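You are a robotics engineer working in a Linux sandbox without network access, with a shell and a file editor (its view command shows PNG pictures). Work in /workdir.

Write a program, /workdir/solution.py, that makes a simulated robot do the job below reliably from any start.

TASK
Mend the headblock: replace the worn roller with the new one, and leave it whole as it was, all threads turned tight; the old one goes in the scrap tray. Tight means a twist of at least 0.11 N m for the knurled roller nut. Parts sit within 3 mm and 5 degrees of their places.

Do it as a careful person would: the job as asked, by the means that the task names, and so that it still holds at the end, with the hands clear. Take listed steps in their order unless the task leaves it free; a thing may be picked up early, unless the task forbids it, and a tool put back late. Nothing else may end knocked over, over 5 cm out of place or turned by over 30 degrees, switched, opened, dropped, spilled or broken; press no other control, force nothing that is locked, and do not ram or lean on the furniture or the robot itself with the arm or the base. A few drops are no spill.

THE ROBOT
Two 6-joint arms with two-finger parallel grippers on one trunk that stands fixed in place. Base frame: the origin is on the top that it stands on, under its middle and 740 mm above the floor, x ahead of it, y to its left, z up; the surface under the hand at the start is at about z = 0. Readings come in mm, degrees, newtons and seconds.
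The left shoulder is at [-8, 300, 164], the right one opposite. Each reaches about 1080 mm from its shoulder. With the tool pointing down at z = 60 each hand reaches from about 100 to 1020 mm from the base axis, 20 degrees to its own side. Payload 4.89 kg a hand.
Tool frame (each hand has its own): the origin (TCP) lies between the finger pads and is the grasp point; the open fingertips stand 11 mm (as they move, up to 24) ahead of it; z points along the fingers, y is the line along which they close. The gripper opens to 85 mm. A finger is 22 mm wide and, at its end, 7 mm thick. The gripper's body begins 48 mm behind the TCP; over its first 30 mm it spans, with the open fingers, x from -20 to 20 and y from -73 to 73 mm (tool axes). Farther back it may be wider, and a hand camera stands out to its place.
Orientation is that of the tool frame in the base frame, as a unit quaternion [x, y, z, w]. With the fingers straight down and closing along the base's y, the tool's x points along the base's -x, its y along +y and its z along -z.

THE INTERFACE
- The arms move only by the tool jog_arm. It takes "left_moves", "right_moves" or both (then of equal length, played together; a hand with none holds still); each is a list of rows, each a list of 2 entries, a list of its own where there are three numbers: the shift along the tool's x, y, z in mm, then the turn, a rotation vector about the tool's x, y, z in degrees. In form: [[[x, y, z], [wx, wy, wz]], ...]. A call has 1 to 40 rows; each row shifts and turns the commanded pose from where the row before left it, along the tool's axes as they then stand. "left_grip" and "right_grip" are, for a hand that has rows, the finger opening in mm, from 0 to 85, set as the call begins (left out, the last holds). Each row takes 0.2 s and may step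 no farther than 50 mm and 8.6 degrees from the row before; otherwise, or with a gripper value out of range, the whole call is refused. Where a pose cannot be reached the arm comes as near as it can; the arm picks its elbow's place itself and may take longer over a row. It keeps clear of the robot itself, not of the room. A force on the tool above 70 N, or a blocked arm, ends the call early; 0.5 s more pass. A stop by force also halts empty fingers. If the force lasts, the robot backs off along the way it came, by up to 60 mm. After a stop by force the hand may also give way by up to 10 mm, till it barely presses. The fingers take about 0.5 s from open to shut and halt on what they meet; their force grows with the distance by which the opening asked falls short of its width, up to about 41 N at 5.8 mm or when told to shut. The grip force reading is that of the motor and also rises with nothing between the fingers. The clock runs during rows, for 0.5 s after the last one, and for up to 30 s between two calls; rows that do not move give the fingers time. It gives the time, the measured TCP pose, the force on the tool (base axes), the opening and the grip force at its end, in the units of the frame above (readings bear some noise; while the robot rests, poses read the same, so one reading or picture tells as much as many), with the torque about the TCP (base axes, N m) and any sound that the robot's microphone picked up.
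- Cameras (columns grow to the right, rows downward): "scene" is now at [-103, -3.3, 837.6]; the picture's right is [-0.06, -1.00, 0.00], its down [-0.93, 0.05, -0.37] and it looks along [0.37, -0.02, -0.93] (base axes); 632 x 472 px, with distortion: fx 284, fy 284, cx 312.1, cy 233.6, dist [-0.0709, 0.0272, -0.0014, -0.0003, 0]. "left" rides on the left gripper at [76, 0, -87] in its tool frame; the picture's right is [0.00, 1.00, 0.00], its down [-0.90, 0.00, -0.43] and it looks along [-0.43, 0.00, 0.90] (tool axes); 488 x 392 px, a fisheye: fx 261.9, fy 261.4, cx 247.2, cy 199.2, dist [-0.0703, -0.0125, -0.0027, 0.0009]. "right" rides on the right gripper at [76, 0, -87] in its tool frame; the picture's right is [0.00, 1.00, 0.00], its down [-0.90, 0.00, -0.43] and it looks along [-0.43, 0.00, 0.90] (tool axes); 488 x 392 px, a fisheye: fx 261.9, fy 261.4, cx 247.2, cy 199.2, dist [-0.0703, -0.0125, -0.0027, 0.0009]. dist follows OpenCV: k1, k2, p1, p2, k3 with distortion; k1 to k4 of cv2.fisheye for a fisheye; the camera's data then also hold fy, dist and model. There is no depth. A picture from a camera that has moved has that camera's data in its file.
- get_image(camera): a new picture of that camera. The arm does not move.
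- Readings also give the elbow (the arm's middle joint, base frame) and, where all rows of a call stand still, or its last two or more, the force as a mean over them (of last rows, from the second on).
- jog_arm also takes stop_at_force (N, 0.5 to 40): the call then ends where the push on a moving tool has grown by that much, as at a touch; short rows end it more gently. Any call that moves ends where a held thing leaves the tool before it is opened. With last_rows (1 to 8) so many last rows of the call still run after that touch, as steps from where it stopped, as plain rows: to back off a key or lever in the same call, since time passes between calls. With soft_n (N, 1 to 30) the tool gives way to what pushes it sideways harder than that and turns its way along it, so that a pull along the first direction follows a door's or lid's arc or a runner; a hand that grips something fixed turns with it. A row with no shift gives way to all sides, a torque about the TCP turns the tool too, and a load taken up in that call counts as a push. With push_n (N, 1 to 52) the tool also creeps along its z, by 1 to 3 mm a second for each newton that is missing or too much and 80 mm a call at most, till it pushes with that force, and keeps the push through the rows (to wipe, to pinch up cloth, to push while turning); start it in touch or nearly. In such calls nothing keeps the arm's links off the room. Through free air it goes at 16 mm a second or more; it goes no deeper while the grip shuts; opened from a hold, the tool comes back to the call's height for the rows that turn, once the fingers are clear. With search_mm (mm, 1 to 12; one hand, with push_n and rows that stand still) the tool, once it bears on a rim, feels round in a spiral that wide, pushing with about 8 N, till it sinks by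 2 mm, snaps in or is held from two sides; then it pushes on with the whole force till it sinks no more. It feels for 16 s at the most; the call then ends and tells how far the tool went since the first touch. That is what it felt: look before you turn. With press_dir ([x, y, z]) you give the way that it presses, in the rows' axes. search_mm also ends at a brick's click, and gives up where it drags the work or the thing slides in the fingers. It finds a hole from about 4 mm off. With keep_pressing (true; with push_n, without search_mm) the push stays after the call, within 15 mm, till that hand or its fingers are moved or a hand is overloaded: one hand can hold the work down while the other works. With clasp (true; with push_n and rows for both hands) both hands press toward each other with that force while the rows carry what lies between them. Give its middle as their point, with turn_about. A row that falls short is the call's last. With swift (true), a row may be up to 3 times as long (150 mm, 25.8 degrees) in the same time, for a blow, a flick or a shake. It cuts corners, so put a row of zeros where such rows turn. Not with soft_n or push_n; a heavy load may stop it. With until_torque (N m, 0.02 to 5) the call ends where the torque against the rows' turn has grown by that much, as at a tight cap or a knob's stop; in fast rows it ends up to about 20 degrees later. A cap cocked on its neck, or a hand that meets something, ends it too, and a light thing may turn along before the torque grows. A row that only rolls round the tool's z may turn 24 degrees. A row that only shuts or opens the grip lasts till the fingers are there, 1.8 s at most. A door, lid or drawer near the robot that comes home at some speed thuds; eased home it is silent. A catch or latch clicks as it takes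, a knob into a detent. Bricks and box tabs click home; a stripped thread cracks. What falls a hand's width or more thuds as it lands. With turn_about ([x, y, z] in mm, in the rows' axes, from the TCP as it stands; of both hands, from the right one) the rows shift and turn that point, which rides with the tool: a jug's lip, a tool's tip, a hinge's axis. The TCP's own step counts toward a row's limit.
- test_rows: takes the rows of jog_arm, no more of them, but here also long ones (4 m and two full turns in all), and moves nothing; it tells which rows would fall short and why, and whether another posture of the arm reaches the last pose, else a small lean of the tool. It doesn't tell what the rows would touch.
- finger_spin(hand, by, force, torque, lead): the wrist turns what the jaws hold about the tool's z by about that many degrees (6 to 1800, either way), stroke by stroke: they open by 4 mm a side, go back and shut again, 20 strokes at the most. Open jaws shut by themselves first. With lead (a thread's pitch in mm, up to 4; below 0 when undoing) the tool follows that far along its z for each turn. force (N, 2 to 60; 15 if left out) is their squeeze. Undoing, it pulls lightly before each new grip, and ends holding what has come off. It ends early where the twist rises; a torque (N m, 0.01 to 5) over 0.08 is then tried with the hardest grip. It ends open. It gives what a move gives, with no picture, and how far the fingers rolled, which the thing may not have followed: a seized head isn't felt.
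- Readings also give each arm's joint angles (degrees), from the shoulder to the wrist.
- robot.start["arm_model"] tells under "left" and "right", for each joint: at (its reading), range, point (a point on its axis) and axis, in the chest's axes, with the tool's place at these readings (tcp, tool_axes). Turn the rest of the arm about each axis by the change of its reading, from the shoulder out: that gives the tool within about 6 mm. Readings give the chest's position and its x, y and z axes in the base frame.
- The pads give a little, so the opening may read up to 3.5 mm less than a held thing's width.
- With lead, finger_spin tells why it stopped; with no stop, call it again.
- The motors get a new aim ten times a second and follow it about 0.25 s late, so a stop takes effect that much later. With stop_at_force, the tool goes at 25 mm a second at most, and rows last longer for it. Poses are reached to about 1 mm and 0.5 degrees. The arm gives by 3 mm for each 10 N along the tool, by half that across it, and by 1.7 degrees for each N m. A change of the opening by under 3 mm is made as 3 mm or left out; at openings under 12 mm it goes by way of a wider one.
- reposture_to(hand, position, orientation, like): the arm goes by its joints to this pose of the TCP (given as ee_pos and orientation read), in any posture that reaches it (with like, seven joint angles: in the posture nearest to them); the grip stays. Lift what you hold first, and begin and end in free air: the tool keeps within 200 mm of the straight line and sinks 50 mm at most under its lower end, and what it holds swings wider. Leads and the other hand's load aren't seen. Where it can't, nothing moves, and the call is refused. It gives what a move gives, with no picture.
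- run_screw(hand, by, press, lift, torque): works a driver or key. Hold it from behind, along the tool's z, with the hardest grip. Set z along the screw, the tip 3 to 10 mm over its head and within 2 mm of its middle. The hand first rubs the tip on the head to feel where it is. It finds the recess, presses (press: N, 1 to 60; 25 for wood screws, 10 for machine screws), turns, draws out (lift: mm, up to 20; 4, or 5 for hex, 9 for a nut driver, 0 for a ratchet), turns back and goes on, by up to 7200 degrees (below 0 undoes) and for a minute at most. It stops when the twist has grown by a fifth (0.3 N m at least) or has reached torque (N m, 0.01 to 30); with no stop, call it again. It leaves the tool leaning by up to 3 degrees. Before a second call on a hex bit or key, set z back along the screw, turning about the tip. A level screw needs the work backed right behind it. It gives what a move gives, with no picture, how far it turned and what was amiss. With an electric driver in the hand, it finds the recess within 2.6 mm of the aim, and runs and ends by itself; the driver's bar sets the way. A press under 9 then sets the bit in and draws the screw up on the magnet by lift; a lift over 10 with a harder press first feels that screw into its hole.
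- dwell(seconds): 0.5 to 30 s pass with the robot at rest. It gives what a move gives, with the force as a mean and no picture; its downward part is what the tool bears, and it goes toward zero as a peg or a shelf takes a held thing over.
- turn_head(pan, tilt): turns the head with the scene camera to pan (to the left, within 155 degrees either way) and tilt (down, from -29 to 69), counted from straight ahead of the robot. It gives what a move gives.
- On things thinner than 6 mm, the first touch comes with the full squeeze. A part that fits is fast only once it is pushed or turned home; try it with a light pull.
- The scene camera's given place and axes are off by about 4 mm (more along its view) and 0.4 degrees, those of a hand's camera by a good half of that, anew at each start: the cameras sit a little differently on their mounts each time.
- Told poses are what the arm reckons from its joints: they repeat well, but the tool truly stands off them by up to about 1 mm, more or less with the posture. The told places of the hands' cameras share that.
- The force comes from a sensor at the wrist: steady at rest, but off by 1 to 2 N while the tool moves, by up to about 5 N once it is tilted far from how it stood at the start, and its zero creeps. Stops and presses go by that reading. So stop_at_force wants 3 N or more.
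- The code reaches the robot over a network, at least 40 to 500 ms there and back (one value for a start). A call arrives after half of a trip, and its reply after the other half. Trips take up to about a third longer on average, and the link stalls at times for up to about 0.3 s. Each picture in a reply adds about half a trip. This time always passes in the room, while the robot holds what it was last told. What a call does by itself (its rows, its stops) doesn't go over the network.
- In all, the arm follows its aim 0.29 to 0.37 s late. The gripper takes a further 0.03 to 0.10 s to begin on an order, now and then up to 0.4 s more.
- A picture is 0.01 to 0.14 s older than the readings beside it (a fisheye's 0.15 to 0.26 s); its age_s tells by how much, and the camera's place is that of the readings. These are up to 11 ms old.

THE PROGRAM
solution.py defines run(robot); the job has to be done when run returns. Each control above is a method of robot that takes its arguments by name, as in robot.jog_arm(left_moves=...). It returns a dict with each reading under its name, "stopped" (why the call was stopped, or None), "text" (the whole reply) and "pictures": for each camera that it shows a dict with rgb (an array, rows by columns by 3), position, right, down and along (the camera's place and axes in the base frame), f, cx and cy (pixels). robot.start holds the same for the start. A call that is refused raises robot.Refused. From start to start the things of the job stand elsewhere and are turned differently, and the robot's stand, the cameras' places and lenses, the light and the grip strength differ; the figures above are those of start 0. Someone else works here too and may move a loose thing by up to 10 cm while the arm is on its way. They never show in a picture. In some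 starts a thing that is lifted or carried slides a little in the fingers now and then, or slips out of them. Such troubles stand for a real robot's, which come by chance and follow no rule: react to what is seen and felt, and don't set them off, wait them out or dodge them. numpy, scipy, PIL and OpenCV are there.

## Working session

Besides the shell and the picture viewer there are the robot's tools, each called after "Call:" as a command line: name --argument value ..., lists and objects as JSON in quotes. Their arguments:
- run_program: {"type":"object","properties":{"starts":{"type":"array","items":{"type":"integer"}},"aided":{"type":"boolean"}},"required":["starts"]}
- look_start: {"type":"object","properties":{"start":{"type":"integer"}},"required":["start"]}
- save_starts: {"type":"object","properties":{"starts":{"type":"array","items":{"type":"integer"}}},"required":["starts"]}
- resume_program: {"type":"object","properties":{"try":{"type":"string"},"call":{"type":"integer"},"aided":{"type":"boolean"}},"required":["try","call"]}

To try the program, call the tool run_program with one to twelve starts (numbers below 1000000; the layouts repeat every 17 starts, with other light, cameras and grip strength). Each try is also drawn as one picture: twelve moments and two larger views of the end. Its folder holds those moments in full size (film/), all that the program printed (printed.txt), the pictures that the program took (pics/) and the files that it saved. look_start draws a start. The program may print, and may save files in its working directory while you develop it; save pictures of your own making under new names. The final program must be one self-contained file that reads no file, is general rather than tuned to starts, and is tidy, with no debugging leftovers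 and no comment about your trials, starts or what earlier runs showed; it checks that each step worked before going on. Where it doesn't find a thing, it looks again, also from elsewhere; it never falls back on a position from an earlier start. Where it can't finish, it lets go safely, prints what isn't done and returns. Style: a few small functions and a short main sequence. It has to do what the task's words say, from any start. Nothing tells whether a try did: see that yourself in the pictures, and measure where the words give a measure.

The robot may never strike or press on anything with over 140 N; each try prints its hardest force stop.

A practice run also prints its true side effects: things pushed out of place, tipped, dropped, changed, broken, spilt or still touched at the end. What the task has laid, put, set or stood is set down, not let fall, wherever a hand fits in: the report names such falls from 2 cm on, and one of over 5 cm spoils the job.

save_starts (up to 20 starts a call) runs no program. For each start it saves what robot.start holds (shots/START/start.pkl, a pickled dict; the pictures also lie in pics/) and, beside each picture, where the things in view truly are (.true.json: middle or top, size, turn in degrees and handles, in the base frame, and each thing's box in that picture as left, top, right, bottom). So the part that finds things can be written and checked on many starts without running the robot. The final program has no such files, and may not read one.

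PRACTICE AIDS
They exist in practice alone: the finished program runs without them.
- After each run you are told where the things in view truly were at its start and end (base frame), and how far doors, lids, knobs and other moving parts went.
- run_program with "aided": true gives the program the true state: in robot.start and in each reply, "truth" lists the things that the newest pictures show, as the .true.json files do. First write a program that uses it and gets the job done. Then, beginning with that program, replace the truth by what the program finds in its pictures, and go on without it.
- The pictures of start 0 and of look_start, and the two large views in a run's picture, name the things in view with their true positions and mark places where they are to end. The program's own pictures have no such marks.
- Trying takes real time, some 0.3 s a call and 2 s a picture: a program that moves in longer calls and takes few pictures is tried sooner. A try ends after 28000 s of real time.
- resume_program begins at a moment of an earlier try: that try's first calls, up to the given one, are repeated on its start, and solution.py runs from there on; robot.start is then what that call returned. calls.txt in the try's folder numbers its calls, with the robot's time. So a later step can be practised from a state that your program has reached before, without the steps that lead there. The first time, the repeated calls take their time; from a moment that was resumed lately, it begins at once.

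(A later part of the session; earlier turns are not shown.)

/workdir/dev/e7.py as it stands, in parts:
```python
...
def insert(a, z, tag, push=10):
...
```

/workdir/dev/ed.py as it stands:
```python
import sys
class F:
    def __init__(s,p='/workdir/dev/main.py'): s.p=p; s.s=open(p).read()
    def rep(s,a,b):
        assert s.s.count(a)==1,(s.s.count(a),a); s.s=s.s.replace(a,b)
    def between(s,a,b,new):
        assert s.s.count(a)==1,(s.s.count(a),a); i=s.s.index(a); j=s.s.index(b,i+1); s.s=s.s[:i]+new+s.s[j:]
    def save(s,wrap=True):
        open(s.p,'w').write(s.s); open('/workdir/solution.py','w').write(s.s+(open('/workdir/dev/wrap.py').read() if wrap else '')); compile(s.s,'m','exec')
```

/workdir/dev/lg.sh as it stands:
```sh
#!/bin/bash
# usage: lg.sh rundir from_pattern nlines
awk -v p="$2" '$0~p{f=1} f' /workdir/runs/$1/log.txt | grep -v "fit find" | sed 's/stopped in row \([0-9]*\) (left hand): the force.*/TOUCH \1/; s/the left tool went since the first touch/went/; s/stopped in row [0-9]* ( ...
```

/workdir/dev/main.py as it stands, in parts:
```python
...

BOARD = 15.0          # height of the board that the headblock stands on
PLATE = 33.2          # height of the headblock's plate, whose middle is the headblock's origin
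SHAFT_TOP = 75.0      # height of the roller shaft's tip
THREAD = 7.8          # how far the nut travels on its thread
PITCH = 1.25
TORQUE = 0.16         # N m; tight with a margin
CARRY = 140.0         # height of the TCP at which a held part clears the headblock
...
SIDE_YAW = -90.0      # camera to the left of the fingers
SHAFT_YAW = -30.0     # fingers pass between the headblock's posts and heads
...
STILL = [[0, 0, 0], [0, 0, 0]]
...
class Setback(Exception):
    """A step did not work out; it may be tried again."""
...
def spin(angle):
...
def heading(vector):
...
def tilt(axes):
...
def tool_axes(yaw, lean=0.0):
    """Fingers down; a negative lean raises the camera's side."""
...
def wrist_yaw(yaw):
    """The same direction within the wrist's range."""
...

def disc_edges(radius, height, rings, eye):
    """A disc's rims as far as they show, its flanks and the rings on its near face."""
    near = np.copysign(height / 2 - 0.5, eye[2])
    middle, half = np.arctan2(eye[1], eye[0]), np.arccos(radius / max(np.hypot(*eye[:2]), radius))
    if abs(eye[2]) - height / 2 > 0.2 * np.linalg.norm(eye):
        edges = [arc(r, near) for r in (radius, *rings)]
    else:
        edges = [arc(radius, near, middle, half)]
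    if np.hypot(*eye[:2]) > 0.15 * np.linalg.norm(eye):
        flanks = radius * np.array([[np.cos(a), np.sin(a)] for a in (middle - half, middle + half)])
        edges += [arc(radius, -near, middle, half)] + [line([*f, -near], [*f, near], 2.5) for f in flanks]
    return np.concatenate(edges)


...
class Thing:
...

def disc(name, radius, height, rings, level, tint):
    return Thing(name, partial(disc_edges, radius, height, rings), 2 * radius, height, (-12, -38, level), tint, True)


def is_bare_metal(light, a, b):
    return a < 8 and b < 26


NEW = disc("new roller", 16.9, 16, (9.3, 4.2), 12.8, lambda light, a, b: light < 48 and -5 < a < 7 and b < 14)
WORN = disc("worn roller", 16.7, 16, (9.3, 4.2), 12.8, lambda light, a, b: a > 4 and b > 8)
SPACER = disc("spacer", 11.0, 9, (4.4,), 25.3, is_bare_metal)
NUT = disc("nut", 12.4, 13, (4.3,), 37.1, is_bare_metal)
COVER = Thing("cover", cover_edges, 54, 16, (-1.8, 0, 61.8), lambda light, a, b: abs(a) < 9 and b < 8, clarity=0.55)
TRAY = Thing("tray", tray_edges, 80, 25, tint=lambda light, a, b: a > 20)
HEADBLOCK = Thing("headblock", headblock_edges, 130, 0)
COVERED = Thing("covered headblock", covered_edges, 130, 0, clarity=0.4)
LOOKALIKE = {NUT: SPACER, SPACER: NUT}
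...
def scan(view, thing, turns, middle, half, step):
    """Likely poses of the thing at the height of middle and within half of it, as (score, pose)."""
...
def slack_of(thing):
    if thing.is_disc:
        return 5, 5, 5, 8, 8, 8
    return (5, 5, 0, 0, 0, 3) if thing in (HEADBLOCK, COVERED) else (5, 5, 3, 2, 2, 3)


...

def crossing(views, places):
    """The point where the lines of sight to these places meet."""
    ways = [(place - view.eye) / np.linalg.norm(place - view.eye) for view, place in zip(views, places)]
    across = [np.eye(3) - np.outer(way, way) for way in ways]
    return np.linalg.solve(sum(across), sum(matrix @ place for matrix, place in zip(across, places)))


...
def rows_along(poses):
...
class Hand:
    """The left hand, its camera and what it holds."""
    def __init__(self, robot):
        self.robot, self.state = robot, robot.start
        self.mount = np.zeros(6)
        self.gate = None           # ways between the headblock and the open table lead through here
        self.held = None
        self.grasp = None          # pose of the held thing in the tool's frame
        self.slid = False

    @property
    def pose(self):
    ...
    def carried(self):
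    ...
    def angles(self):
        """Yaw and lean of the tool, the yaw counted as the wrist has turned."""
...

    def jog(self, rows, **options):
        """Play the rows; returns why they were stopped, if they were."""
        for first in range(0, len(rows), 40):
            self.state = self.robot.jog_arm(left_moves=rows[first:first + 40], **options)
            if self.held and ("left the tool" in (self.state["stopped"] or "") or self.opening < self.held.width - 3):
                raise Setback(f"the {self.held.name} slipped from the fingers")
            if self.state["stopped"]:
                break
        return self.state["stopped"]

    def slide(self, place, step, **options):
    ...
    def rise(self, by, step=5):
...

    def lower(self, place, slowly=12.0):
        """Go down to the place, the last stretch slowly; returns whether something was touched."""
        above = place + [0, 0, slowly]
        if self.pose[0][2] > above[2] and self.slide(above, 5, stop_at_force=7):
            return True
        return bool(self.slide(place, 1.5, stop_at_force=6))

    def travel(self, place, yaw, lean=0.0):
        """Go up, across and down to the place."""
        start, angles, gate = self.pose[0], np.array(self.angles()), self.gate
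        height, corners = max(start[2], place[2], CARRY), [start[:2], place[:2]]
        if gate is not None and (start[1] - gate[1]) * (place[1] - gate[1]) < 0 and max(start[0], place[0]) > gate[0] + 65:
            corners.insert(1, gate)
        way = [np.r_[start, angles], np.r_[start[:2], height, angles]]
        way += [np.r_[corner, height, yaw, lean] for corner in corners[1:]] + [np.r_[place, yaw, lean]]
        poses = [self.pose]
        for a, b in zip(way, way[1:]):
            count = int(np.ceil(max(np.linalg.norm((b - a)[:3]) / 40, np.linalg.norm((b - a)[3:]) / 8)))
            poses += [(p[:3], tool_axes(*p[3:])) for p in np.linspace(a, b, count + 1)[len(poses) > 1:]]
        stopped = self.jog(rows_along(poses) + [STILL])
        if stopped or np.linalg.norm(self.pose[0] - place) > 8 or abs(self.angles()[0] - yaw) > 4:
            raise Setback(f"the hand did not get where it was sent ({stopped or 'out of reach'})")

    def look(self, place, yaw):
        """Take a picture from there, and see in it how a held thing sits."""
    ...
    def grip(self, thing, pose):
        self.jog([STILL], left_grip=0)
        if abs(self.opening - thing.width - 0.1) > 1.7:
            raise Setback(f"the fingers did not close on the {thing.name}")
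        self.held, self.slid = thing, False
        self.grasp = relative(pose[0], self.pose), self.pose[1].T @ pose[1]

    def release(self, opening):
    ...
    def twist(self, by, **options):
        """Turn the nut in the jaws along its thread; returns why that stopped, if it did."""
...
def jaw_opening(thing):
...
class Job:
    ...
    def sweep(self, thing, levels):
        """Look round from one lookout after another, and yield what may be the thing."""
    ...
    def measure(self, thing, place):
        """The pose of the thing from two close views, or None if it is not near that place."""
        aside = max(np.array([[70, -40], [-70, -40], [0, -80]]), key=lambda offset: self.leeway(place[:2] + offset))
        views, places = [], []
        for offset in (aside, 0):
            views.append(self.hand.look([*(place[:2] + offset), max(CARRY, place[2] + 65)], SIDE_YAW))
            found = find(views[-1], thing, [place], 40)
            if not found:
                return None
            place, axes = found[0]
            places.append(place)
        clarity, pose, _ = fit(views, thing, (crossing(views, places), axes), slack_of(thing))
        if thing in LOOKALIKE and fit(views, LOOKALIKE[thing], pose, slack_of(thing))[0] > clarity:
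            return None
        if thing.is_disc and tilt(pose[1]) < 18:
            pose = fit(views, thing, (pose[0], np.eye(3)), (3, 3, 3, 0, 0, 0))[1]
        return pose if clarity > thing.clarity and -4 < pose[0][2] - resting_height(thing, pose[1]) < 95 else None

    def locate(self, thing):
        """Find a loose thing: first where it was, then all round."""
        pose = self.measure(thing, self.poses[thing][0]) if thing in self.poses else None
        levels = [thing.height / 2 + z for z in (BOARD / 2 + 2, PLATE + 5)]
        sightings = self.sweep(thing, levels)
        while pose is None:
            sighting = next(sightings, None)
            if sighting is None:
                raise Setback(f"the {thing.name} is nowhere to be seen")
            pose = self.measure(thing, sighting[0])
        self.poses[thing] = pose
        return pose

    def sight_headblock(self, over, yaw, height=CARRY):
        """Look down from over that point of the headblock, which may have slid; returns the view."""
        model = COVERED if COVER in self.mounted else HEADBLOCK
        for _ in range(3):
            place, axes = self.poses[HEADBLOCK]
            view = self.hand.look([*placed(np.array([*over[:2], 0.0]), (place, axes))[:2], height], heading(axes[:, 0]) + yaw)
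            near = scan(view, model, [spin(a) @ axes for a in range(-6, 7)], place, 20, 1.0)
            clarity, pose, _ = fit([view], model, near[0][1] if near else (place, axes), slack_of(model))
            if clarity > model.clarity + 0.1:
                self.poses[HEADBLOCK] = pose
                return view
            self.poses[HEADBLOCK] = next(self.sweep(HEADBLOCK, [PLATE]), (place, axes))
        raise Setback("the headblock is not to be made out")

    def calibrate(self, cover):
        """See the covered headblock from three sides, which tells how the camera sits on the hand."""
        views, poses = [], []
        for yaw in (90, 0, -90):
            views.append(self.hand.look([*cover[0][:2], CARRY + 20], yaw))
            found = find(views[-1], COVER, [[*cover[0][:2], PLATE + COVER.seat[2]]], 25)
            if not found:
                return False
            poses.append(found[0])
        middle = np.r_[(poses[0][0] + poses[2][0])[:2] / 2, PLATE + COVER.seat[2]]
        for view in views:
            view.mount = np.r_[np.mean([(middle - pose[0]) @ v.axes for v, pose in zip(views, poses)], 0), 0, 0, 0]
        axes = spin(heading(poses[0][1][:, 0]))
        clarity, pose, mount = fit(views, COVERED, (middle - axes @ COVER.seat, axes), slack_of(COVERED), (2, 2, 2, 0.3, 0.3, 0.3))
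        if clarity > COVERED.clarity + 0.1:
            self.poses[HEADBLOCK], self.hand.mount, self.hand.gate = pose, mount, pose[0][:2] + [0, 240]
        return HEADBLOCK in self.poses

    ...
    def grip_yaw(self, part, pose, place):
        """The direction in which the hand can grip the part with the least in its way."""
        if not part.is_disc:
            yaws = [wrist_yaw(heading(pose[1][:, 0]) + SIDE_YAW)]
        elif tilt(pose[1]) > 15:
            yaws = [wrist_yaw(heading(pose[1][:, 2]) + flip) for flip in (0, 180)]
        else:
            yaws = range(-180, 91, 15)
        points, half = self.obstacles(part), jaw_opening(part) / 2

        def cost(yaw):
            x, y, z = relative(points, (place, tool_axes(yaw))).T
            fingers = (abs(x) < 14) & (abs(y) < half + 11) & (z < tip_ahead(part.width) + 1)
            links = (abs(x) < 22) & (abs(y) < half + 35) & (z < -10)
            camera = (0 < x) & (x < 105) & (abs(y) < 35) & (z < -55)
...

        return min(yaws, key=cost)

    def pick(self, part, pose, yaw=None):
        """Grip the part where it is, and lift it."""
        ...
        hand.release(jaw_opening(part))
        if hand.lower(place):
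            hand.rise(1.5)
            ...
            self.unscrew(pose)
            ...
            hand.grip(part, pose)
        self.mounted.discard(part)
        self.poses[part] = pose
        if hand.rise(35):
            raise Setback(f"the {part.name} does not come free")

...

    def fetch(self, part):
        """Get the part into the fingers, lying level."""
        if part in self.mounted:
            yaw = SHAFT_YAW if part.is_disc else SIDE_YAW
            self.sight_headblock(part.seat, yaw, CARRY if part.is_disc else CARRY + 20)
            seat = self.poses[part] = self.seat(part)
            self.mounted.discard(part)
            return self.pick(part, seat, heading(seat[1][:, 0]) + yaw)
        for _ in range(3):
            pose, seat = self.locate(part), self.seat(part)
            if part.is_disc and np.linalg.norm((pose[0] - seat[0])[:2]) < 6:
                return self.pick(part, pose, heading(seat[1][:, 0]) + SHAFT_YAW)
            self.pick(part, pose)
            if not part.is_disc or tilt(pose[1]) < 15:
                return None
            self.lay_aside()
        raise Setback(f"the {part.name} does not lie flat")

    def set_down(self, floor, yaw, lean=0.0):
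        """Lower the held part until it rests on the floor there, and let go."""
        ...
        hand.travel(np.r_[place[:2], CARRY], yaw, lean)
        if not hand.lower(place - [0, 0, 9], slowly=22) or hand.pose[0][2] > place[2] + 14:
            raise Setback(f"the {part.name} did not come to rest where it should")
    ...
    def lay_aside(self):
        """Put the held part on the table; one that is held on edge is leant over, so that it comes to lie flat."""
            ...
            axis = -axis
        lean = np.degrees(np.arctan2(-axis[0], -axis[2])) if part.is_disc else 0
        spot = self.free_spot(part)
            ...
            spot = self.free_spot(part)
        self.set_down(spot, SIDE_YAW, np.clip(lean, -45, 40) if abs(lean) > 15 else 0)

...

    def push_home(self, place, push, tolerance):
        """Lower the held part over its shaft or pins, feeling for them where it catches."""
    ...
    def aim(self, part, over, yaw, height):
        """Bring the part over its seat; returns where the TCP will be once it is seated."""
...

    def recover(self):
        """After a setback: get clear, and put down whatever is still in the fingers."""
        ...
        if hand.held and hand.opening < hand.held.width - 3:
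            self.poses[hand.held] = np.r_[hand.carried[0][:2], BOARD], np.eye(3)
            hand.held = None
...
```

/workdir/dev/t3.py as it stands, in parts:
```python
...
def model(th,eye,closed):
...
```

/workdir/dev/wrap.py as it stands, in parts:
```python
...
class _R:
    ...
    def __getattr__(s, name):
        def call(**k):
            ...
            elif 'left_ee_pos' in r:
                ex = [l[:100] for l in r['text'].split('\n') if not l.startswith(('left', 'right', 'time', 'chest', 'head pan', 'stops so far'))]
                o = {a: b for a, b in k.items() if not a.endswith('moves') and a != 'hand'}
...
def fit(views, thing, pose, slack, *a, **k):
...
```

View /workdir/v/a.png

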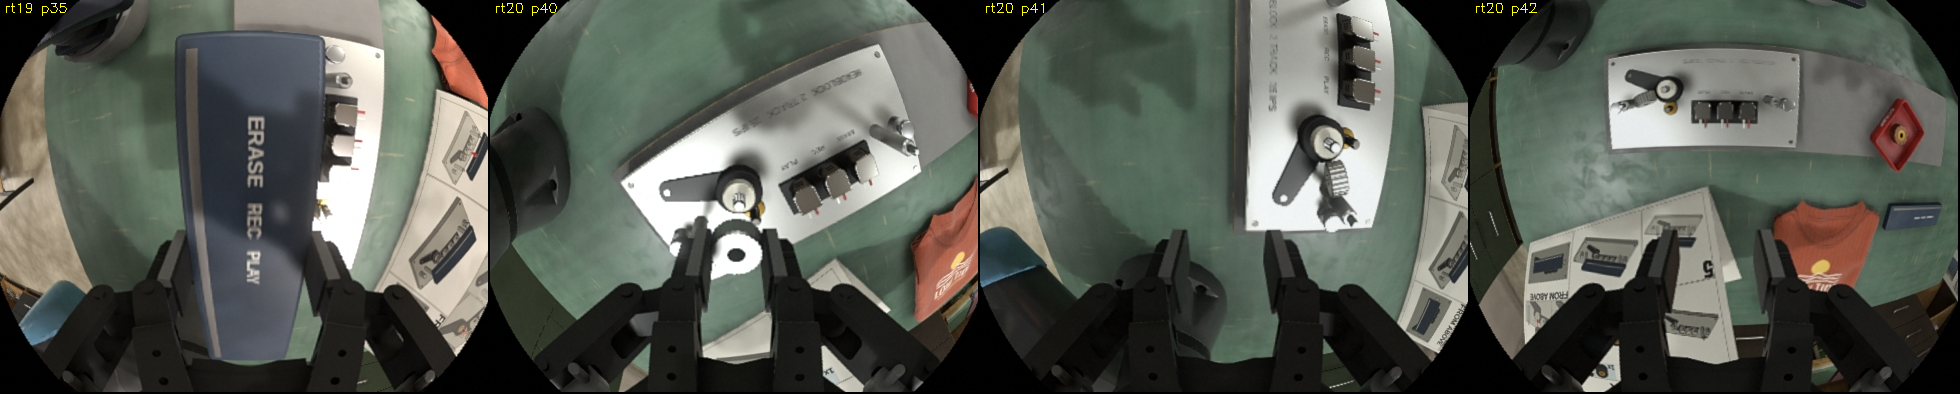

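```bash
cd /workdir; cat > dev/x1.py <<'E'


def run(robot):
    h = Hand(robot); p0, R = h.pose
    c = np.array([203.1, -208.8])
    for d in [(0,0),(1,0),(2,0),(3,0),(-1,0),(-2,0),(-3,0),(0,1),(0,2),(0,3),(0,-1),(0,-2),(0,-3),(5,0)]:
        h.slide(np.r_[c+d, 105], 10)
        h.slide(np.r_[c+d, 93], 0.8, stop_at_force=4)
        print((h.pose[0]-[*c,0]).round(1), np.round(h.state['left_force']), end=' | ')
        if d in [(0,0),(2,0),(0,-2),(-3,0),(0,3)]:
            s = h.jog([STILL]*3, push_n=8, search_mm=3); print('search', (h.pose[0]-[*c,0]).round(1), (s or '')[-45:], end='')
        print()
        h.rise(16, 3)
E
cat dev/main.py dev/x1.py > solution.py; grep -n "^189\|^ *189" runs/010_start20/calls.txt | cut -c1-100; dev/lg.sh 010_start30 "step screw_on" 14 | grep "fit\|left_g=0"; dev/lg.sh 010_start20 "step screw_on" 14 | grep "fit\|left_g=0"
```

```text
189:189 592.9 s jog_arm
    fit measure nut q0.75 499.7,233.7,5.1 tilt 3.9 hd -1.7 err 1.7,0.7,-1.9 T0 
    fit measure spacer q0.58 499.0,234.2,11.5 tilt 11.7 hd -2.1 
    fit measure nut q0.72 499.6,233.3,4.4 tilt 0.0 hd 0.0 err 1.6,0.3,-2.6 T0 
  #170 jog t572 500.1,233.1,24.2 F 0,-0,1 w25.9 left_g=0
    fit measure nut q0.77 498.2,222.1,5.2 tilt 4.3 hd -5.0 err 2.2,-1.9,-1.8 T0 
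    fit measure spacer q0.63 497.4,222.5,11.4 tilt 13.2 hd -5.0 
    fit measure nut q0.75 498.0,221.6,4.3 tilt 0.0 hd 0.0 err 2.0,-2.4,-2.7 T0 
  #185 jog t584 498.5,222.5,24.1 F 1,1,-0 w26.0 left_g=0
```

Call:
resume_program --try "010_start20" --call 189 --aided true

```text
start 20: the program ran to its end; ended at 713 s after 47 calls; force stops 0; side effects: hb nut is still touched; picture: runs/011_start20/film.png
truly, at the start (base frame, mm): new roller middle [121.0, 148.0, 17.0], turned -97.0 degrees; roller spacer middle [203.0, -208.0, 59.0], turned -90.0 degrees; head cover middle [213.0, -170.0, 95.0], turned -90.0 degrees; worn roller middle [203.0, -208.0, 46.0], turned -90.0 degrees; scrap tray top [243.0, 142.0, 19.0], turned -37.0 degrees; crew t-shirt middle [509.0, 40.0, 11.0], its own corners (two of the hem, then the upper outer ends) [[389.0, 16.0, 11.0], [389.0, 83.0, 8.0], [480.0, 112.0, 9.0], [477.0, -33.0, 11.0]], the middle of its top edge [385.0, 39.0, 7.0], 26% lying open; headblock leaflet middle [502.0, -336.0, 133.0], turned -72.0 degrees; headblock middle [215.0, -170.0, 56.0], turned -90.0 degrees; scrap tray middle [243.0, 142.0, 28.0], turned -37.0 degrees
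truly, at the end (base frame, mm): roller spacer middle [201.0, -207.0, 59.0], turned 152.0 degrees; knurled roller nut middle [206.0, -208.0, 97.0], turned -111.0 degrees; head cover middle [404.0, 264.0, 8.0], turned -90.0 degrees; worn roller middle [243.0, 142.0, 27.0], turned -150.0 degrees; scrap tray top [243.0, 142.0, 19.0], turned -37.0 degrees; headblock middle [214.0, -169.0, 56.0], turned -91.0 degrees; headblock board middle [215.0, 0.0, 8.0], turned -90.0 degrees; headblock leaflet middle [502.0, -336.0, 133.0], turned -72.0 degrees; scrap tray middle [243.0, 142.0, 28.0], turned -37.0 degrees; crew t-shirt middle [509.0, 40.0, 11.0], its own corners (two of the hem, then the upper outer ends) [[389.0, 16.0, 11.0], [389.0, 83.0, 8.0], [480.0, 112.0, 9.0], [477.0, -33.0, 11.0]], the middle of its top edge [385.0, 39.0, 7.0], 26% lying open
[-0.2 -0.2 98.5] [-1.  0.  0.] | search [ 0.7  0.1 95.1] s; the commanded pose is now the measured one
[ 0.6  0.1 95. ] [ 1.  1. -0.] | 
[ 2.6  0.  98.7] [ 1.  1. -0.] | search [ 0.1  0.5 95. ] s; the commanded pose is now the measured one
[ 3.1  0.  98.6] [0. 1. 0.] | 
[-0.7  0.5 95.2] [ 0.  1. -0.] | 
[-1.8  0.2 98.6] [ 0.  1. -0.] | 
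[-2.3  0.1 98.5] [0. 0. 0.] | search [-0.2  0.4 94.8] s; the commanded pose is now the measured one
[-0.1  0.6 94.8] [-1.  0. -2.] | 
[ 0.3  1.4 97.7] [ 1.  0. -0.] | 
[ 0.9  2.3 98.4] [0. 0. 0.] | search [-0.6  1.1 95. ] s; the commanded pose is now the measured one
[-0.2 -0.6 98.4] [-0.  0.  0.] | 
[ 0.  -2.6 98.3] [0. 0. 0.] | search [ 0.1  0.7 94.4] s; the commanded pose is now the measured one
[-0.3 -2.6 98.2] [-0.  1.  1.] | 
[ 4.7 -0.3 98.1] [ 1.  1. -0.] |
```

```bash
cd /workdir; dev/lg.sh 010_start20 "step slip_on new" 200 | grep "fit measure\|grasp\|SETBACK\|TOUCH\|left_g\|search" | head -22 | cut -c1-120; echo ...;  dev/lg.sh 010_start20 "step screw_on" 200 | grep "grasp\|SETBACK" | head -5; echo ---30; dev/lg.sh 010_start30 "step slip_on new" 200 | grep "fit measure\|grasp\|SETBACK\|TOUCH\|left_g\|search" | head -9 | cut -c1-120; dev/lg.sh 010_start30 "^  #223" 14
```

```text
    fit measure new roller q0.48 121.7,145.8,15.8 tilt 89.3 hd -86.7 err 0.7,-2.2,-1.2 T90 
  #95 jog t395 122.0,146.0,140.4 F -0,0,-0 w42.4 left_g=42.8
  #98 jog t403 121.8,145.6,34.4 F -1,0,0 w33.2 left_g=0
    grasp new roller q0.59 -0.4,1.0,18.6 tilt 88.2 
  #104 jog t420 393.2,410.1,28.8 F -1,-1,-0 w33.2 stop_a=6 TOUCH 13
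  #105 jog t421 393.2,410.1,28.8 F -0,-1,-1 w43.2 left_g=42.8
    fit measure new roller q0.79 392.0,412.6,8.2 tilt 0.9 hd 0.6 err 2.0,-1.4,0.2 T0 
    fit measure new roller q0.79 392.0,412.4,8.0 tilt 0.0 hd 0.0 err 2.0,-1.6,0.0 T0 
  #112 jog t430 391.8,412.6,139.9 F 1,0,-0 w43.2 left_g=42.8
  #115 jog t439 391.2,412.8,26.9 F -1,0,1 w34.0 left_g=0
    grasp new roller q0.74 -0.5,-0.4,18.9 tilt 2.9 
  #121 jog t457 204.0,-208.9,64.9 F 0,0,1 w34.0 stop_a=6 TOUCH 27
  #122 jog t458 204.0,-208.9,64.8 F 0,0,0 w43.6 left_g=42.8
    fit measure spacer q0.87 499.3,303.2,4.3 tilt 19.0 hd 2.8 err 3.3,-2.8,-0.7 T0 
    fit measure nut q0.73 498.7,302.9,3.0 tilt 13.3 hd 1.4 err 2.7,78.9,-4.0 T0 
  #130 jog t470 499.2,303.4,140.7 F -0,1,-0 w35.6 left_g=35
  #133 jog t478 499.3,303.0,24.2 F 0,0,0 w21.6 left_g=0
    grasp spacer q0.51 1.9,0.8,19.9 tilt 2.0 SLID
  #139 jog t494 497.0,295.1,26.0 F 0,0,1 w21.6 stop_a=6 TOUCH 12
  #140 jog t495 497.0,295.2,26.0 F 0,1,-0 w35.6 left_g=35
    fit measure spacer q0.88 498.7,302.4,5.5 tilt 18.0 hd 3.2 err 2.7,-1.6,0.5 T0 
    fit measure nut q0.79 498.4,302.1,3.5 tilt 12.6 hd 2.8 err 2.4,78.1,-3.5 T0 
...
    grasp nut q0.71 -0.9,-0.4,19.8 tilt 0.8 
!! SETBACK the nut did not come tight (the grip shut on nothing)
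!! SETBACK the nut is nowhere to be seen
!! SETBACK the nut is nowhere to be seen
---30
    fit measure new roller q0.63 131.4,126.1,15.8 tilt 42.7 hd -178.9 err 1.4,0.1,-1.2 T42 
  #95 jog t406 132.0,126.3,140.1 F 0,0,-0 w42.3 left_g=42.8
  #97 jog t413 130.7,126.4,37.0 F 0,0,1 w42.3 stop_a=6 TOUCH 9
  #99 jog t415 130.5,126.5,38.3 F -1,2,4 w33.2 left_g=0
    grasp new roller q0.85 0.3,1.5,22.5 tilt 38.1 
  #105 jog t433 389.8,410.4,24.6 F 1,3,1 w33.2 stop_a=6 TOUCH 13
  #106 jog t434 389.7,410.4,24.5 F 1,3,0 w43.8 left_g=42.8
    fit measure new roller q0.78 391.1,425.5,7.7 tilt 0.8 hd -1.7 err 1.1,0.5,-0.3 T0 
    fit measure new roller q0.78 391.0,425.4,7.5 tilt 0.0 hd 0.0 err 1.0,0.4,-0.5 T0 
  #223 jog t836 213.5,-168.5,145.7 F -0,0,-1 w53.9  heard: pop
  #224 jog t838 155.6,-168.2,169.8 F 0,-0,-0 w53.9 
#225 p47 156,-168,170 yaw -90
    grasp cover q0.68 0.1,1.3,15.4 tilt 0.2 
    fit sight_headblock headblock q0.69 215.7,-168.4,33.2 tilt 0.0 hd -0.6 err 1.7,0.6,-22.8 T0 
  #226 jog t840 212.8,-168.2,140.2 F 0,0,0 w53.9 
  #227 jog t842 212.5,-169.1,124.4 F 0,0,0 w53.9 stop_a=7
  #228 jog t845 212.6,-168.3,111.5 F 0,0,2 w53.9 stop_a=6 TOUCH 12
  #229 jog t847 212.3,-168.6,110.3 F -3,4,28 w53.9 push_n=30 heard: snap
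  #230 jog t849 212.2,-168.6,110.2 F 0,0,1 w67.2 left_g=67
  #231 jog t851 214.3,-168.3,147.5 F -0,0,0 w67.2 
!! SETBACK the hand did not get where it was sent (out of reach)
== step snap_on cover at call 231
  #232 jog t852 214.0,-168.3,160.3 F 0,-0,0 w67.5 
```

```bash
cd /workdir; python3 - <<'E'
import sys; sys.path.insert(0,'/workdir/dev')
from ed import F
f=F()
f.between("BOARD = 15.0","PITCH",'''PLATE = 33.2          # height of the headblock's plate, whose middle is the headblock's origin
FLOORS = (0.0, 15.0, 19.0, PLATE)    # what a thing may lie on: table, board, tray, plate
SHAFT_TOP, PIN_TOP = 75.0, 96.0
THREAD = 7.1          # how far the nut travels on its thread
''')
f.between("def disc(name","def is_bare_metal",'''def disc(name, width, height, circles, level, tint):
    return Thing(name, partial(disc_edges, height, circles), width, height, (-12, -38, level), tint, True)


''')
f.rep('''def disc_edges(radius, height, rings, eye):
    """A disc's rims as far as they show, its flanks and the rings on its near face."""
    near = np.copysign(height / 2 - 0.5, eye[2])''','''def disc_edges(height, circles, eye):
    """A disc's rims as far as they show, its flanks and the circles on its near face, of which the first is the rim."""
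    radius, near = circles[0], np.copysign(height / 2 - 0.5, eye[2])''')
f.rep("for r in (radius, *rings)]","for r in circles]")
f.rep('"new roller", 16.9, 16, (9.3, 4.2)','"new roller", 34, 16, (16.9, 9.3, 4.2)')
f.rep('"worn roller", 16.7, 16, (9.3, 4.2)','"worn roller", 34, 16, (16.7, 9.3, 4.2)')
f.rep('"spacer", 11.0, 9, (4.4,)','"spacer", 22, 9, (11.0, 4.4)')
f.rep('"nut", 12.4, 13, (4.3,)','"nut", 26, 13, (12.2, 4.3)')
f.rep("abs(self.opening - thing.width - 0.1) > 1.7","abs(self.opening - thing.width) > 1.8")
f.rep("def crossing(",'''def settle(views, thing, pose):
    """Fit a loose thing to the views, and take it as lying flat on a floor where it looks so."""
    clarity, pose, _ = fit(views, thing, pose, slack_of(thing))
    level = min((floor + thing.height / 2 for floor in FLOORS), key=lambda z: abs(z - pose[0][2]))
    if abs(level - pose[0][2]) > 4:
        level = pose[0][2]
    flat = fit(views, thing, (np.r_[pose[0][:2], level], spin(heading(pose[1][:, 0]))), (3, 3, 0, 0, 0, 2))[:2]
    return flat if tilt(pose[1]) < (22 if thing.is_disc else 4) or flat[0] > 0.95 * clarity else (clarity, pose)


def crossing(''')
f.between("        clarity, pose, _ = fit(views, thing, (crossing","        return pose if clarity > thing.clarity and",'''        clarity, pose = settle(views, thing, (crossing(views, places), axes))
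        if thing in LOOKALIKE and settle(views, LOOKALIKE[thing], pose)[0] > clarity:
            return None
''')
f.rep("else (5, 5, 3, 2, 2, 3)","else (5, 5, 4, 4, 4, 3)")
f.rep("for z in (BOARD / 2 + 2, PLATE + 5)]","for z in (np.mean(FLOORS[:3]), PLATE + 5)]")
f.rep("np.r_[hand.carried[0][:2], BOARD], np.eye(3)","np.r_[hand.carried[0][:2], PLATE], np.eye(3)")
# motion
f.between("    def lower(self, place, slowly","    def travel(",'''    def lower(self, place, wary_from):
        """Go down to the place, slowly from that height on; returns whether something was touched."""
        if self.pose[0][2] > wary_from and self.slide(np.r_[place[:2], wary_from], 5, stop_at_force=7):
            return True
        return bool(self.slide(place, 1.5, stop_at_force=6))

''')
f.rep('''        stopped = self.jog(rows_along(poses) + [STILL])
''','''        stopped = self.jog(rows_along(poses) + [STILL])
        if not stopped and np.linalg.norm(self.pose[0] - place) > 4:
            stopped = self.slide(place, 20)
''')
f.rep("if hand.lower(place):","if hand.lower(place, place[2] + 12):")
f.rep("hand.lower(place - [0, 0, 9], slowly=22)","hand.lower(place - [0, 0, 9], place[2] + 13)")
f.rep("        self.slid = False\n","        self.slid = False\n        self.replies = \"\"          # all that the robot has told since the last grip\n")
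f.rep("**options)\n            if self.held and (","**options)\n            self.replies += self.state[\"text\"]\n            if self.held and (")
f.rep("self.held, self.slid = thing, False",'self.held, self.slid, self.replies = thing, False, ""')
f.between("    def sight_headblock","    def calibrate",'''    def look_at_seat(self, part, aside=0):
        place, axes = self.seat(part)
        height, yaw = (CARRY, SHAFT_YAW) if part.is_disc else (CARRY + 25, SIDE_YAW)
        return self.hand.look([*(place - aside * axes[:, 0])[:2], height], wrist_yaw(heading(axes[:, 0]) + yaw))

    def sight_headblock(self, part, model=HEADBLOCK):
        """Look down on the part's seat and see where the headblock stands now; returns the view."""
        for _ in range(2):
            view, (place, axes) = self.look_at_seat(part), self.poses[HEADBLOCK]
            near = scan(view, model, [spin(a) @ axes for a in range(-8, 9)], place, 20, 1.0)
            clarity, pose, _ = fit([view], model, near[0][1] if near else (place, axes), slack_of(model))
            if clarity > model.clarity:
                self.poses[HEADBLOCK] = pose
                return view
            pose = next(self.sweep(HEADBLOCK, [PLATE]), (place, axes))
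            flipped = pose[1][:, 0] @ axes[:, 0] < 0
            self.poses[HEADBLOCK] = pose[0], spin(180 * flipped) @ pose[1]
        raise Setback("the headblock is not to be made out")

''')
f.rep('HEADBLOCK = Thing("headblock", headblock_edges, 130, 0)','HEADBLOCK = Thing("headblock", headblock_edges, 130, 0, clarity=0.52)')
f.rep('covered_edges, 130, 0, clarity=0.4)','covered_edges, 130, 0, clarity=0.55)')
f.rep("if clarity > COVERED.clarity + 0.1:","if clarity > COVERED.clarity:")
f.between("    def fetch(self","    def set_down",'''    def fetch(self, part):
        """Get the part into the fingers, lying level."""
        if part in self.mounted:
            self.sight_headblock(part, HEADBLOCK if part.is_disc else COVERED)
            self.mounted.remove(part)
            self.poses[part] = self.seat(part)
            return self.pick(part, self.seat(part), self.hand.angles()[0])
        for _ in range(3):
            pose, seat = self.locate(part), self.seat(part)
            if part.is_disc and np.linalg.norm((pose[0] - seat[0])[:2]) < 6:
                return self.pick(part, pose, wrist_yaw(heading(seat[1][:, 0]) + SHAFT_YAW))
            self.pick(part, pose)
            if tilt(pose[1]) < 4:
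                return None
            self.lay_aside()
        raise Setback(f"the {part.name} does not lie flat")

''')
f.rep("elif tilt(pose[1]) > 15:","elif tilt(pose[1]) > 4:")
f.rep("lean = np.degrees(np.arctan2(-axis[0], -axis[2])) if part.is_disc else 0","lean = np.degrees(np.arctan2(-axis[0], -axis[2]))")
f.rep("if abs(lean) > 15 else 0","if abs(lean) > 7 else 0")
f.rep("        self.mounted.discard(part)\n        self.poses[part] = pose\n        if hand.rise","        if hand.rise")
f.between("    def push_home","    def recover",'''    def aim(self, part):
        """Bring the held part over its seat; returns where the TCP will be once it is seated."""
        hand = self.hand
        if part.is_disc:
            self.sight_headblock(part)
        elif fit([self.look_at_seat(part, 60)], HEADBLOCK, self.poses[HEADBLOCK], (0.2, 0.1, 0, 0, 0, 0.1))[0] < 0.35:
            raise Setback("the headblock has moved")
        if hand.slid:
            raise Setback(f"the {part.name} has slid in the fingers")
        (seat, axes), yaw = self.seat(part), hand.angles()[0]
        if not part.is_disc:
            yaw = wrist_yaw(yaw + heading(axes[:, 0]) - heading(hand.carried[1][:, 0]))
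        place = seat - tool_axes(yaw) @ hand.grasp[0]
        hand.travel(np.r_[place[:2], CARRY], yaw)
        return place

    def thread(self, place, top, tolerance, feel_anyway=False):
        """Lower the held part over a shaft or pins that end at top, feeling for them where it catches."""
        hand = self.hand
        hand.lower(place - [0, 0, 3], top + hand.held.height / 2 + hand.grasp[0][2] + 4)
        for attempt in range(5):
            if hand.pose[0][2] > place[2] + tolerance or (feel_anyway and not attempt):
                hand.jog([STILL] * 3, push_n=9, search_mm=3)
        if abs(hand.pose[0][2] - place[2]) > tolerance + 2 * (hand.pose[0][2] < place[2]):
            raise Setback(f"the {hand.held.name} does not go on")

    def confirm_seated(self, part):
        self.poses[part] = self.seat(part)
        view = self.sight_headblock(part, HEADBLOCK if part.is_disc else COVERED)
        seat = self.seat(part)
        clarity, pose, _ = fit([view], part, seat, (0.1, 0.1, 4, 2, 2, 1))
        if clarity < 0.3 or np.linalg.norm(pose[0] - seat[0]) > 2.5 or tilt(pose[1]) > (6 if part.is_disc else 3):
            raise Setback(f"the {part.name} does not sit in its place")
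        self.mounted.add(part)

    def slip_on(self, part):
        self.fetch(part)
        self.thread(self.aim(part), SHAFT_TOP, 2)
        self.hand.release(jaw_opening(part))
        self.confirm_seated(part)

    def screw_on(self, part):
        self.fetch(part)
        self.thread(self.aim(part) + [0, 0, THREAD], SHAFT_TOP, 1.8, feel_anyway=True)
        self.poses[part] = self.seat(part)
        for _ in range(4):
            stopped = self.hand.twist(1080, torque=TORQUE)
            if stopped:
                break
        if "torque asked for" not in (stopped or ""):
            raise Setback(f"the nut did not come tight ({stopped})")
        self.confirm_seated(part)

    def snap_on(self, part):
        hand = self.hand
        self.sight_headblock(NUT)
        self.fetch(part)
        place = self.aim(part)
        hand.replies = ""
        self.thread(place, PIN_TOP, 3.2)
        for push in (30, 48):
            if "snap" not in hand.replies:
                hand.jog([STILL] * 5, push_n=push)
        if "snap" not in hand.replies and hand.pose[0][2] > place[2] + 1.5:
            raise Setback("the cover does not snap home")
        hand.release(jaw_opening(part))
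        self.confirm_seated(part)

''')
f.rep('        self.replies = ""          # all that the robot has told since the last grip\n','        self.replies = ""          # the robot\'s replies, which tell what it has heard\n')
f.rep('self.held, self.slid, self.replies = thing, False, ""',"self.held, self.slid = thing, False")
f.save()
w=F('/workdir/dev/wrap.py'); w.rep("ex = [l[:100]","ex = [l[:150]"); open(w.p,'w').write(w.s); f.save()
E
cat > dev/sum.sh <<'E'
#!/bin/bash
for d in /workdir/runs/$1_*; do echo "$(basename $d): $(grep -c '^#' $d/log.txt) pics; search $(grep -c 'search=' $d/log.txt); $(grep 'SETBACK' $d/log.txt | cut -c12-70 | uniq -c | tr -s ' ' | tr '\n' ';')"; done
E
chmod +x dev/sum.sh; python3 -c "import solution"
```

```text
(no output)
```

Call:
run_program --starts '[25,31,33]' --aided true

```text
start 25: the program ran to its end; ended at 882 s after 261 calls; force stops 0; side effects: none; picture: runs/012_start25/film.png
truly, at the start (base frame, mm): new roller middle [119.0, -61.0, 17.0], turned -89.0 degrees; head cover middle [213.0, -220.0, 95.0], turned -90.0 degrees; worn roller middle [203.0, -258.0, 46.0], turned -90.0 degrees; scrap tray top [215.0, 195.0, 19.0], turned -90.0 degrees; crew t-shirt middle [509.0, -10.0, 11.0], its own corners (two of the hem, then the upper outer ends) [[389.0, -34.0, 11.0], [389.0, 33.0, 8.0], [480.0, 62.0, 9.0], [477.0, -83.0, 11.0]], the middle of its top edge [385.0, -11.0, 7.0], 26% lying open; headblock middle [215.0, -220.0, 56.0], turned -90.0 degrees; headblock leaflet middle [477.0, -365.0, 133.0], turned -86.0 degrees; headblock board middle [215.0, -50.0, 8.0], turned -90.0 degrees; scrap tray middle [215.0, 195.0, 28.0], turned -90.0 degrees
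truly, at the end (base frame, mm): new roller middle [202.0, -257.0, 46.0], turned -51.0 degrees; head cover middle [212.0, -219.0, 95.0], turned -90.0 degrees; worn roller middle [214.0, 195.0, 27.0], turned -150.0 degrees; scrap tray top [215.0, 195.0, 19.0], turned -90.0 degrees; scrap tray middle [215.0, 195.0, 28.0], turned -90.0 degrees; headblock board middle [215.0, -50.0, 8.0], turned -90.0 degrees; crew t-shirt middle [509.0, -10.0, 11.0], its own corners (two of the hem, then the upper outer ends) [[389.0, -34.0, 11.0], [389.0, 33.0, 8.0], [480.0, 62.0, 9.0], [477.0, -83.0, 11.0]], the middle of its top edge [385.0, -11.0, 7.0], 26% lying open; headblock middle [214.0, -219.0, 56.0], turned -91.0 degrees
Setback: the new roller is nowhere to be seen
Setback: the fingers did not close on the new roller
The headblock is mended.

start 31: the program ran to its end; ended at 12 s after 13 calls; force stops 0; side effects: none; picture: runs/012_start31/film.png
truly, at the start (base frame, mm): new roller middle [310.0, -29.0, 23.0], turned 49.0 degrees; roller spacer middle [253.0, -308.0, 59.0], turned -90.0 degrees; knurled roller nut middle [253.0, -308.0, 70.0], turned -90.0 degrees; head cover middle [263.0, -270.0, 95.0], turned -90.0 degrees; worn roller middle [253.0, -308.0, 46.0], turned -90.0 degrees; scrap tray top [172.0, 77.0, 14.0], turned 90.0 degrees; crew t-shirt middle [559.0, -60.0, 11.0], its own corners (two of the hem, then the upper outer ends) [[439.0, -84.0, 11.0], [439.0, -17.0, 8.0], [530.0, 12.0, 9.0], [527.0, -133.0, 11.0]], the middle of its top edge [435.0, -61.0, 7.0], 26% lying open; headblock leaflet middle [512.0, -432.0, 133.0], turned -96.0 degrees; headblock board middle [265.0, -100.0, 8.0], turned -90.0 degrees;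 scrap tray middle [170.0, 77.0, 22.0], turned 90.0 degrees; headblock middle [265.0, -270.0, 56.0], turned -90.0 degrees
truly, at the end (base frame, mm): new roller middle [310.0, -29.0, 23.0], turned 49.0 degrees; roller spacer middle [253.0, -308.0, 59.0], turned -90.0 degrees; knurled roller nut middle [253.0, -308.0, 70.0], turned -90.0 degrees; head cover middle [263.0, -270.0, 95.0], turned -90.0 degrees; worn roller middle [253.0, -308.0, 46.0], turned -90.0 degrees; scrap tray top [168.0, 77.0, 14.0], turned 90.0 degrees; scrap tray middle [166.0, 77.0, 22.0], turned 90.0 degrees; headblock leaflet middle [512.0, -432.0, 133.0], turned -96.0 degrees; headblock board middle [265.0, -100.0, 8.0], turned -90.0 degrees; crew t-shirt middle [559.0, -60.0, 11.0], its own corners (two of the hem, then the upper outer ends) [[439.0, -84.0, 11.0], [439.0, -17.0, 8.0], [530.0, 12.0, 9.0], [527.0, -133.0, 11.0]], the middle of its top edge [435.0, -61.0, 7.0], 26% lying open
Setback: row 10 steps farther than a row can; nothing moved
Setback: row 10 steps farther than a row can; nothing moved
Setback: row 10 steps farther than a row can; nothing moved
Setback: row 10 steps farther than a row can; nothing moved
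Setback: row 10 steps farther than a row can; nothing moved
Setback: row 10 steps farther than a row can; nothing moved
Not done: find the headblock, take off the cover, unscrew the nut, take off the spacer, put the worn roller in the scrap tray, fit the new roller, refit the spacer, screw the nut tight, refit the cover

start 33: the program ran to its end; ended at 855 s after 212 calls; force stops 0; side effects: none; picture: runs/012_start33/film.png
truly, at the start (base frame, mm): new roller middle [123.0, 170.0, 17.0], turned -90.0 degrees; roller spacer middle [203.0, -108.0, 59.0], turned -90.0 degrees; knurled roller nut middle [203.0, -108.0, 70.0], turned -90.0 degrees; head cover middle [213.0, -70.0, 95.0], turned -90.0 degrees; worn roller middle [203.0, -108.0, 46.0], turned -90.0 degrees; scrap tray top [261.0, 189.0, 19.0], turned 102.0 degrees; headblock leaflet middle [464.0, -252.0, 133.0], turned -80.0 degrees; crew t-shirt middle [509.0, 140.0, 11.0], its own corners (two of the hem, then the upper outer ends) [[389.0, 116.0, 11.0], [389.0, 183.0, 8.0], [480.0, 212.0, 9.0], [477.0, 67.0, 11.0]], the middle of its top edge [385.0, 138.0, 7.0], 26% lying open; scrap tray middle [261.0, 189.0, 28.0], turned 102.0 degrees
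truly, at the end (base frame, mm): new roller middle [201.0, -107.0, 46.0], turned 146.0 degrees; roller spacer middle [202.0, -107.0, 59.0], turned -137.0 degrees; knurled roller nut middle [201.0, -107.0, 70.0], turned -112.0 degrees; head cover middle [212.0, -69.0, 95.0], turned -91.0 degrees; worn roller middle [262.0, 188.0, 27.0], turned -148.0 degrees; scrap tray top [261.0, 189.0, 19.0], turned 102.0 degrees; scrap tray middle [261.0, 189.0, 28.0], turned 102.0 degrees; headblock board middle [215.0, 100.0, 8.0], turned -90.0 degrees; headblock middle [214.0, -69.0, 56.0], turned -91.0 degrees; crew t-shirt middle [509.0, 140.0, 11.0], its own corners (two of the hem, then the upper outer ends) [[389.0, 116.0, 11.0], [389.0, 183.0, 8.0], [480.0, 212.0, 9.0], [477.0, 67.0, 11.0]], the middle of its top edge [385.0, 138.0, 7.0], 26% lying open
Setback: the spacer slipped from the fingers
The headblock is mended.
```

```bash
cd /workdir; awk '/step slip_on new/{f=1} f' runs/012_start25/log.txt | grep "^#\|fit .* new\|SETBACK\|left_g=0\|TOUCH" | cut -c1-105 | head -56; echo; grep -B9 -A3 "SETBACK" runs/012_start33/log.txt | grep -v "fit find" | cut -c1-170;  grep -A14 "SETBACK" runs/012_start33/log.txt | grep "fit meas" | cut -c1-170
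```

```text
#89 p20 276,130,275 yaw 0
    fit find new roller q0.55 476.3,98.4,23.9 tilt 85.4 hd -92.4 err 357.3,159.4,6.9 T90 
    fit find new roller q0.59 458.8,100.7,47.9 tilt 87.3 hd -92.2 err 339.8,161.7,30.9 T90 
    fit find new roller q0.59 459.6,100.6,47.4 tilt 87.1 hd -92.5 err 340.6,161.6,30.4 T90 
    fit find new roller q0.54 487.1,98.4,23.7 tilt 87.9 hd -92.1 err 368.1,159.4,6.7 T90 
#91 p21 530,60,141 yaw -90
    fit find new roller q0.45 494.5,101.4,44.1 tilt 84.3 hd -90.3 err 375.5,162.4,27.1 T90 
#93 p22 495,101,140 yaw -90
#95 p23 530,60,140 yaw -90
#97 p24 546,59,139 yaw -90
    fit find new roller q0.50 518.6,95.9,4.4 tilt 81.0 hd -94.0 err 399.6,156.9,-12.6 T90 
#99 p25 518,95,140 yaw -90
#101 p26 556,58,140 yaw -90
#103 p27 230,-18,275 yaw -90
    fit find new roller q0.48 121.2,-61.4,18.8 tilt 89.9 hd 92.9 err 2.2,-0.4,1.8 T90 
    fit find new roller q0.44 235.8,-233.2,17.9 tilt 83.4 hd 57.8 err 116.8,-172.2,0.9 T90 
    fit find new roller q0.42 235.0,-201.6,47.5 tilt 57.1 hd 77.0 err 116.0,-140.6,30.5 T90 
    fit find new roller q0.42 235.6,-203.9,16.9 tilt 75.6 hd 73.6 err 116.6,-142.9,-0.1 T90 
#105 p28 191,-103,140 yaw -90
    fit find new roller q0.48 120.4,-62.5,16.8 tilt 89.6 hd -9.0 err 1.4,-1.5,-0.2 T90 
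    fit find new roller q0.53 161.5,-90.0,25.9 tilt 75.8 hd -90.8 err 42.5,-29.0,8.9 T90 
    fit find new roller q0.39 134.5,-61.3,17.2 tilt 76.6 hd 178.4 err 15.5,-0.3,0.2 T90 
#107 p29 162,-90,140 yaw -90
    fit find new roller q0.42 149.7,-62.8,26.5 tilt 84.2 hd 179.7 err 30.7,-1.8,9.5 T90 
    fit find new roller q0.39 122.9,-59.8,26.8 tilt 86.8 hd 58.9 err 3.9,1.2,9.8 T90 
    fit find new roller q0.38 144.1,-130.1,26.5 tilt 88.0 hd -179.8 err 25.1,-69.1,9.5 T90 
    fit find new roller q0.36 143.5,-119.5,26.3 tilt 85.6 hd 179.5 err 24.5,-58.5,9.3 T90 
#109 p30 276,-150,274 yaw -0
    fit find new roller q0.52 516.2,-182.7,18.5 tilt 85.8 hd 155.0 err 397.2,-121.7,1.5 T90 
    fit find new roller q0.40 191.7,-287.2,48.8 tilt 80.1 hd -28.8 err 72.7,-226.2,31.8 T90 
#111 p31 298,220,276 yaw -90
    fit find new roller q0.62 355.5,340.4,55.2 tilt 79.1 hd 0.5 err 236.5,401.4,38.2 T90 
    fit find new roller q0.59 357.2,312.7,48.0 tilt 79.1 hd 0.3 err 238.2,373.7,31.0 T90 
    fit find new roller q0.60 361.0,372.5,10.0 tilt 79.5 hd 1.7 err 242.0,433.5,-7.0 T90 
    fit find new roller q0.62 356.0,328.0,52.1 tilt 80.1 hd 0.5 err 237.0,389.0,35.1 T90 
#113 p32 426,300,140 yaw -90
#115 p33 426,288,140 yaw -90
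    fit find new roller q0.40 387.1,370.0,58.8 tilt 74.3 hd -179.8 err 268.1,431.0,41.8 T90 
#117 p34 431,332,140 yaw -90
    fit find new roller q0.48 380.9,381.5,20.1 tilt 74.8 hd 179.8 err 261.9,442.5,3.1 T90 
    fit find new roller q0.51 381.4,407.0,21.1 tilt 75.7 hd 179.7 err 262.4,468.0,4.1 T90 
    fit find new roller q0.51 382.6,393.8,19.7 tilt 81.4 hd 179.0 err 263.6,454.8,2.7 T90 
#119 p35 381,407,140 yaw -90
    fit find new roller q0.56 379.8,397.0,29.3 tilt 87.8 hd -179.4 err 260.8,458.0,12.3 T90 
    fit find new roller q0.62 380.2,425.3,30.3 tilt 89.7 hd 161.1 err 261.2,486.3,13.3 T90 
    fit find new roller q0.55 379.6,434.7,26.5 tilt 88.3 hd -179.8 err 260.6,495.7,9.5 T90 
    fit find new roller q0.50 364.0,446.8,15.2 tilt 87.8 hd 179.8 err 245.0,507.8,-1.8 T90 
    fit settle new roller q0.31 378.3,409.3,-1.5 tilt 86.9 hd 178.3 err 259.3,470.3,-18.5 T90 
    fit settle new roller q0.11 379.4,412.0,-1.5 tilt 0.0 hd 178.2 err 260.4,473.0,-18.5 T90 
#121 p36 426,272,140 yaw -90
    fit find new roller q0.40 400.5,305.4,60.4 tilt 74.5 hd -85.0 err 281.5,366.4,43.4 T90 
#123 p37 401,331,274 yaw 0
    fit find new roller q0.55 688.0,329.9,41.9 tilt 52.2 hd 0.3 err 569.0,390.9,24.9 T90 
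    fit find new roller q0.73 689.0,402.6,43.0 tilt 44.8 hd -0.0 err 570.0,463.6,26.0 T90 
    fit find new roller q0.65 682.4,288.4,46.4 tilt 42.1 hd 0.0 err 563.4,349.4,29.4 T90 
    fit find new roller q0.67 690.1,395.7,42.5 tilt 43.5 hd 0.1 err 571.1,456.7,25.5 T90 

  #50 jog t320 202.5,-106.8,91.6 F 0,0,1 w35.2 stop_a=7
  #51 jog t323 203.6,-106.2,80.1 F -0,0,0 w35.2 stop_a=6
  #52 jog t324 202.4,-106.7,80.6 F -2,-3,0 w21.6 left_g=0
  #53 jog t326 203.1,-106.0,115.4 F -0,-0,0 w21.6 
  #54 jog t332 496.1,404.1,138.4 F -1,-0,0 w21.6 
#55 p11 496,404,138 yaw -90
    grasp spacer q0.64 2.6,0.4,22.1 tilt 0.3 SLID
  #56 jog t334 495.3,400.0,140.4 F -0,0,0 w21.6 
  #57 jog t338 495.3,400.0,53.0 F -0,0,0 w0.0 stop_a=7 stopped in row 19 (left hand): the held thing left the tool; the commanded pose is now the measured one
!! SETBACK the spacer slipped from the fingers
  #58 jog t340 495.3,400.0,53.0 F -0,0,0 w38.0 left_g=38
  #59 jog t342 495.0,399.9,140.4 F -0,0,0 w38.0 
== step take_off spacer at call 59
```

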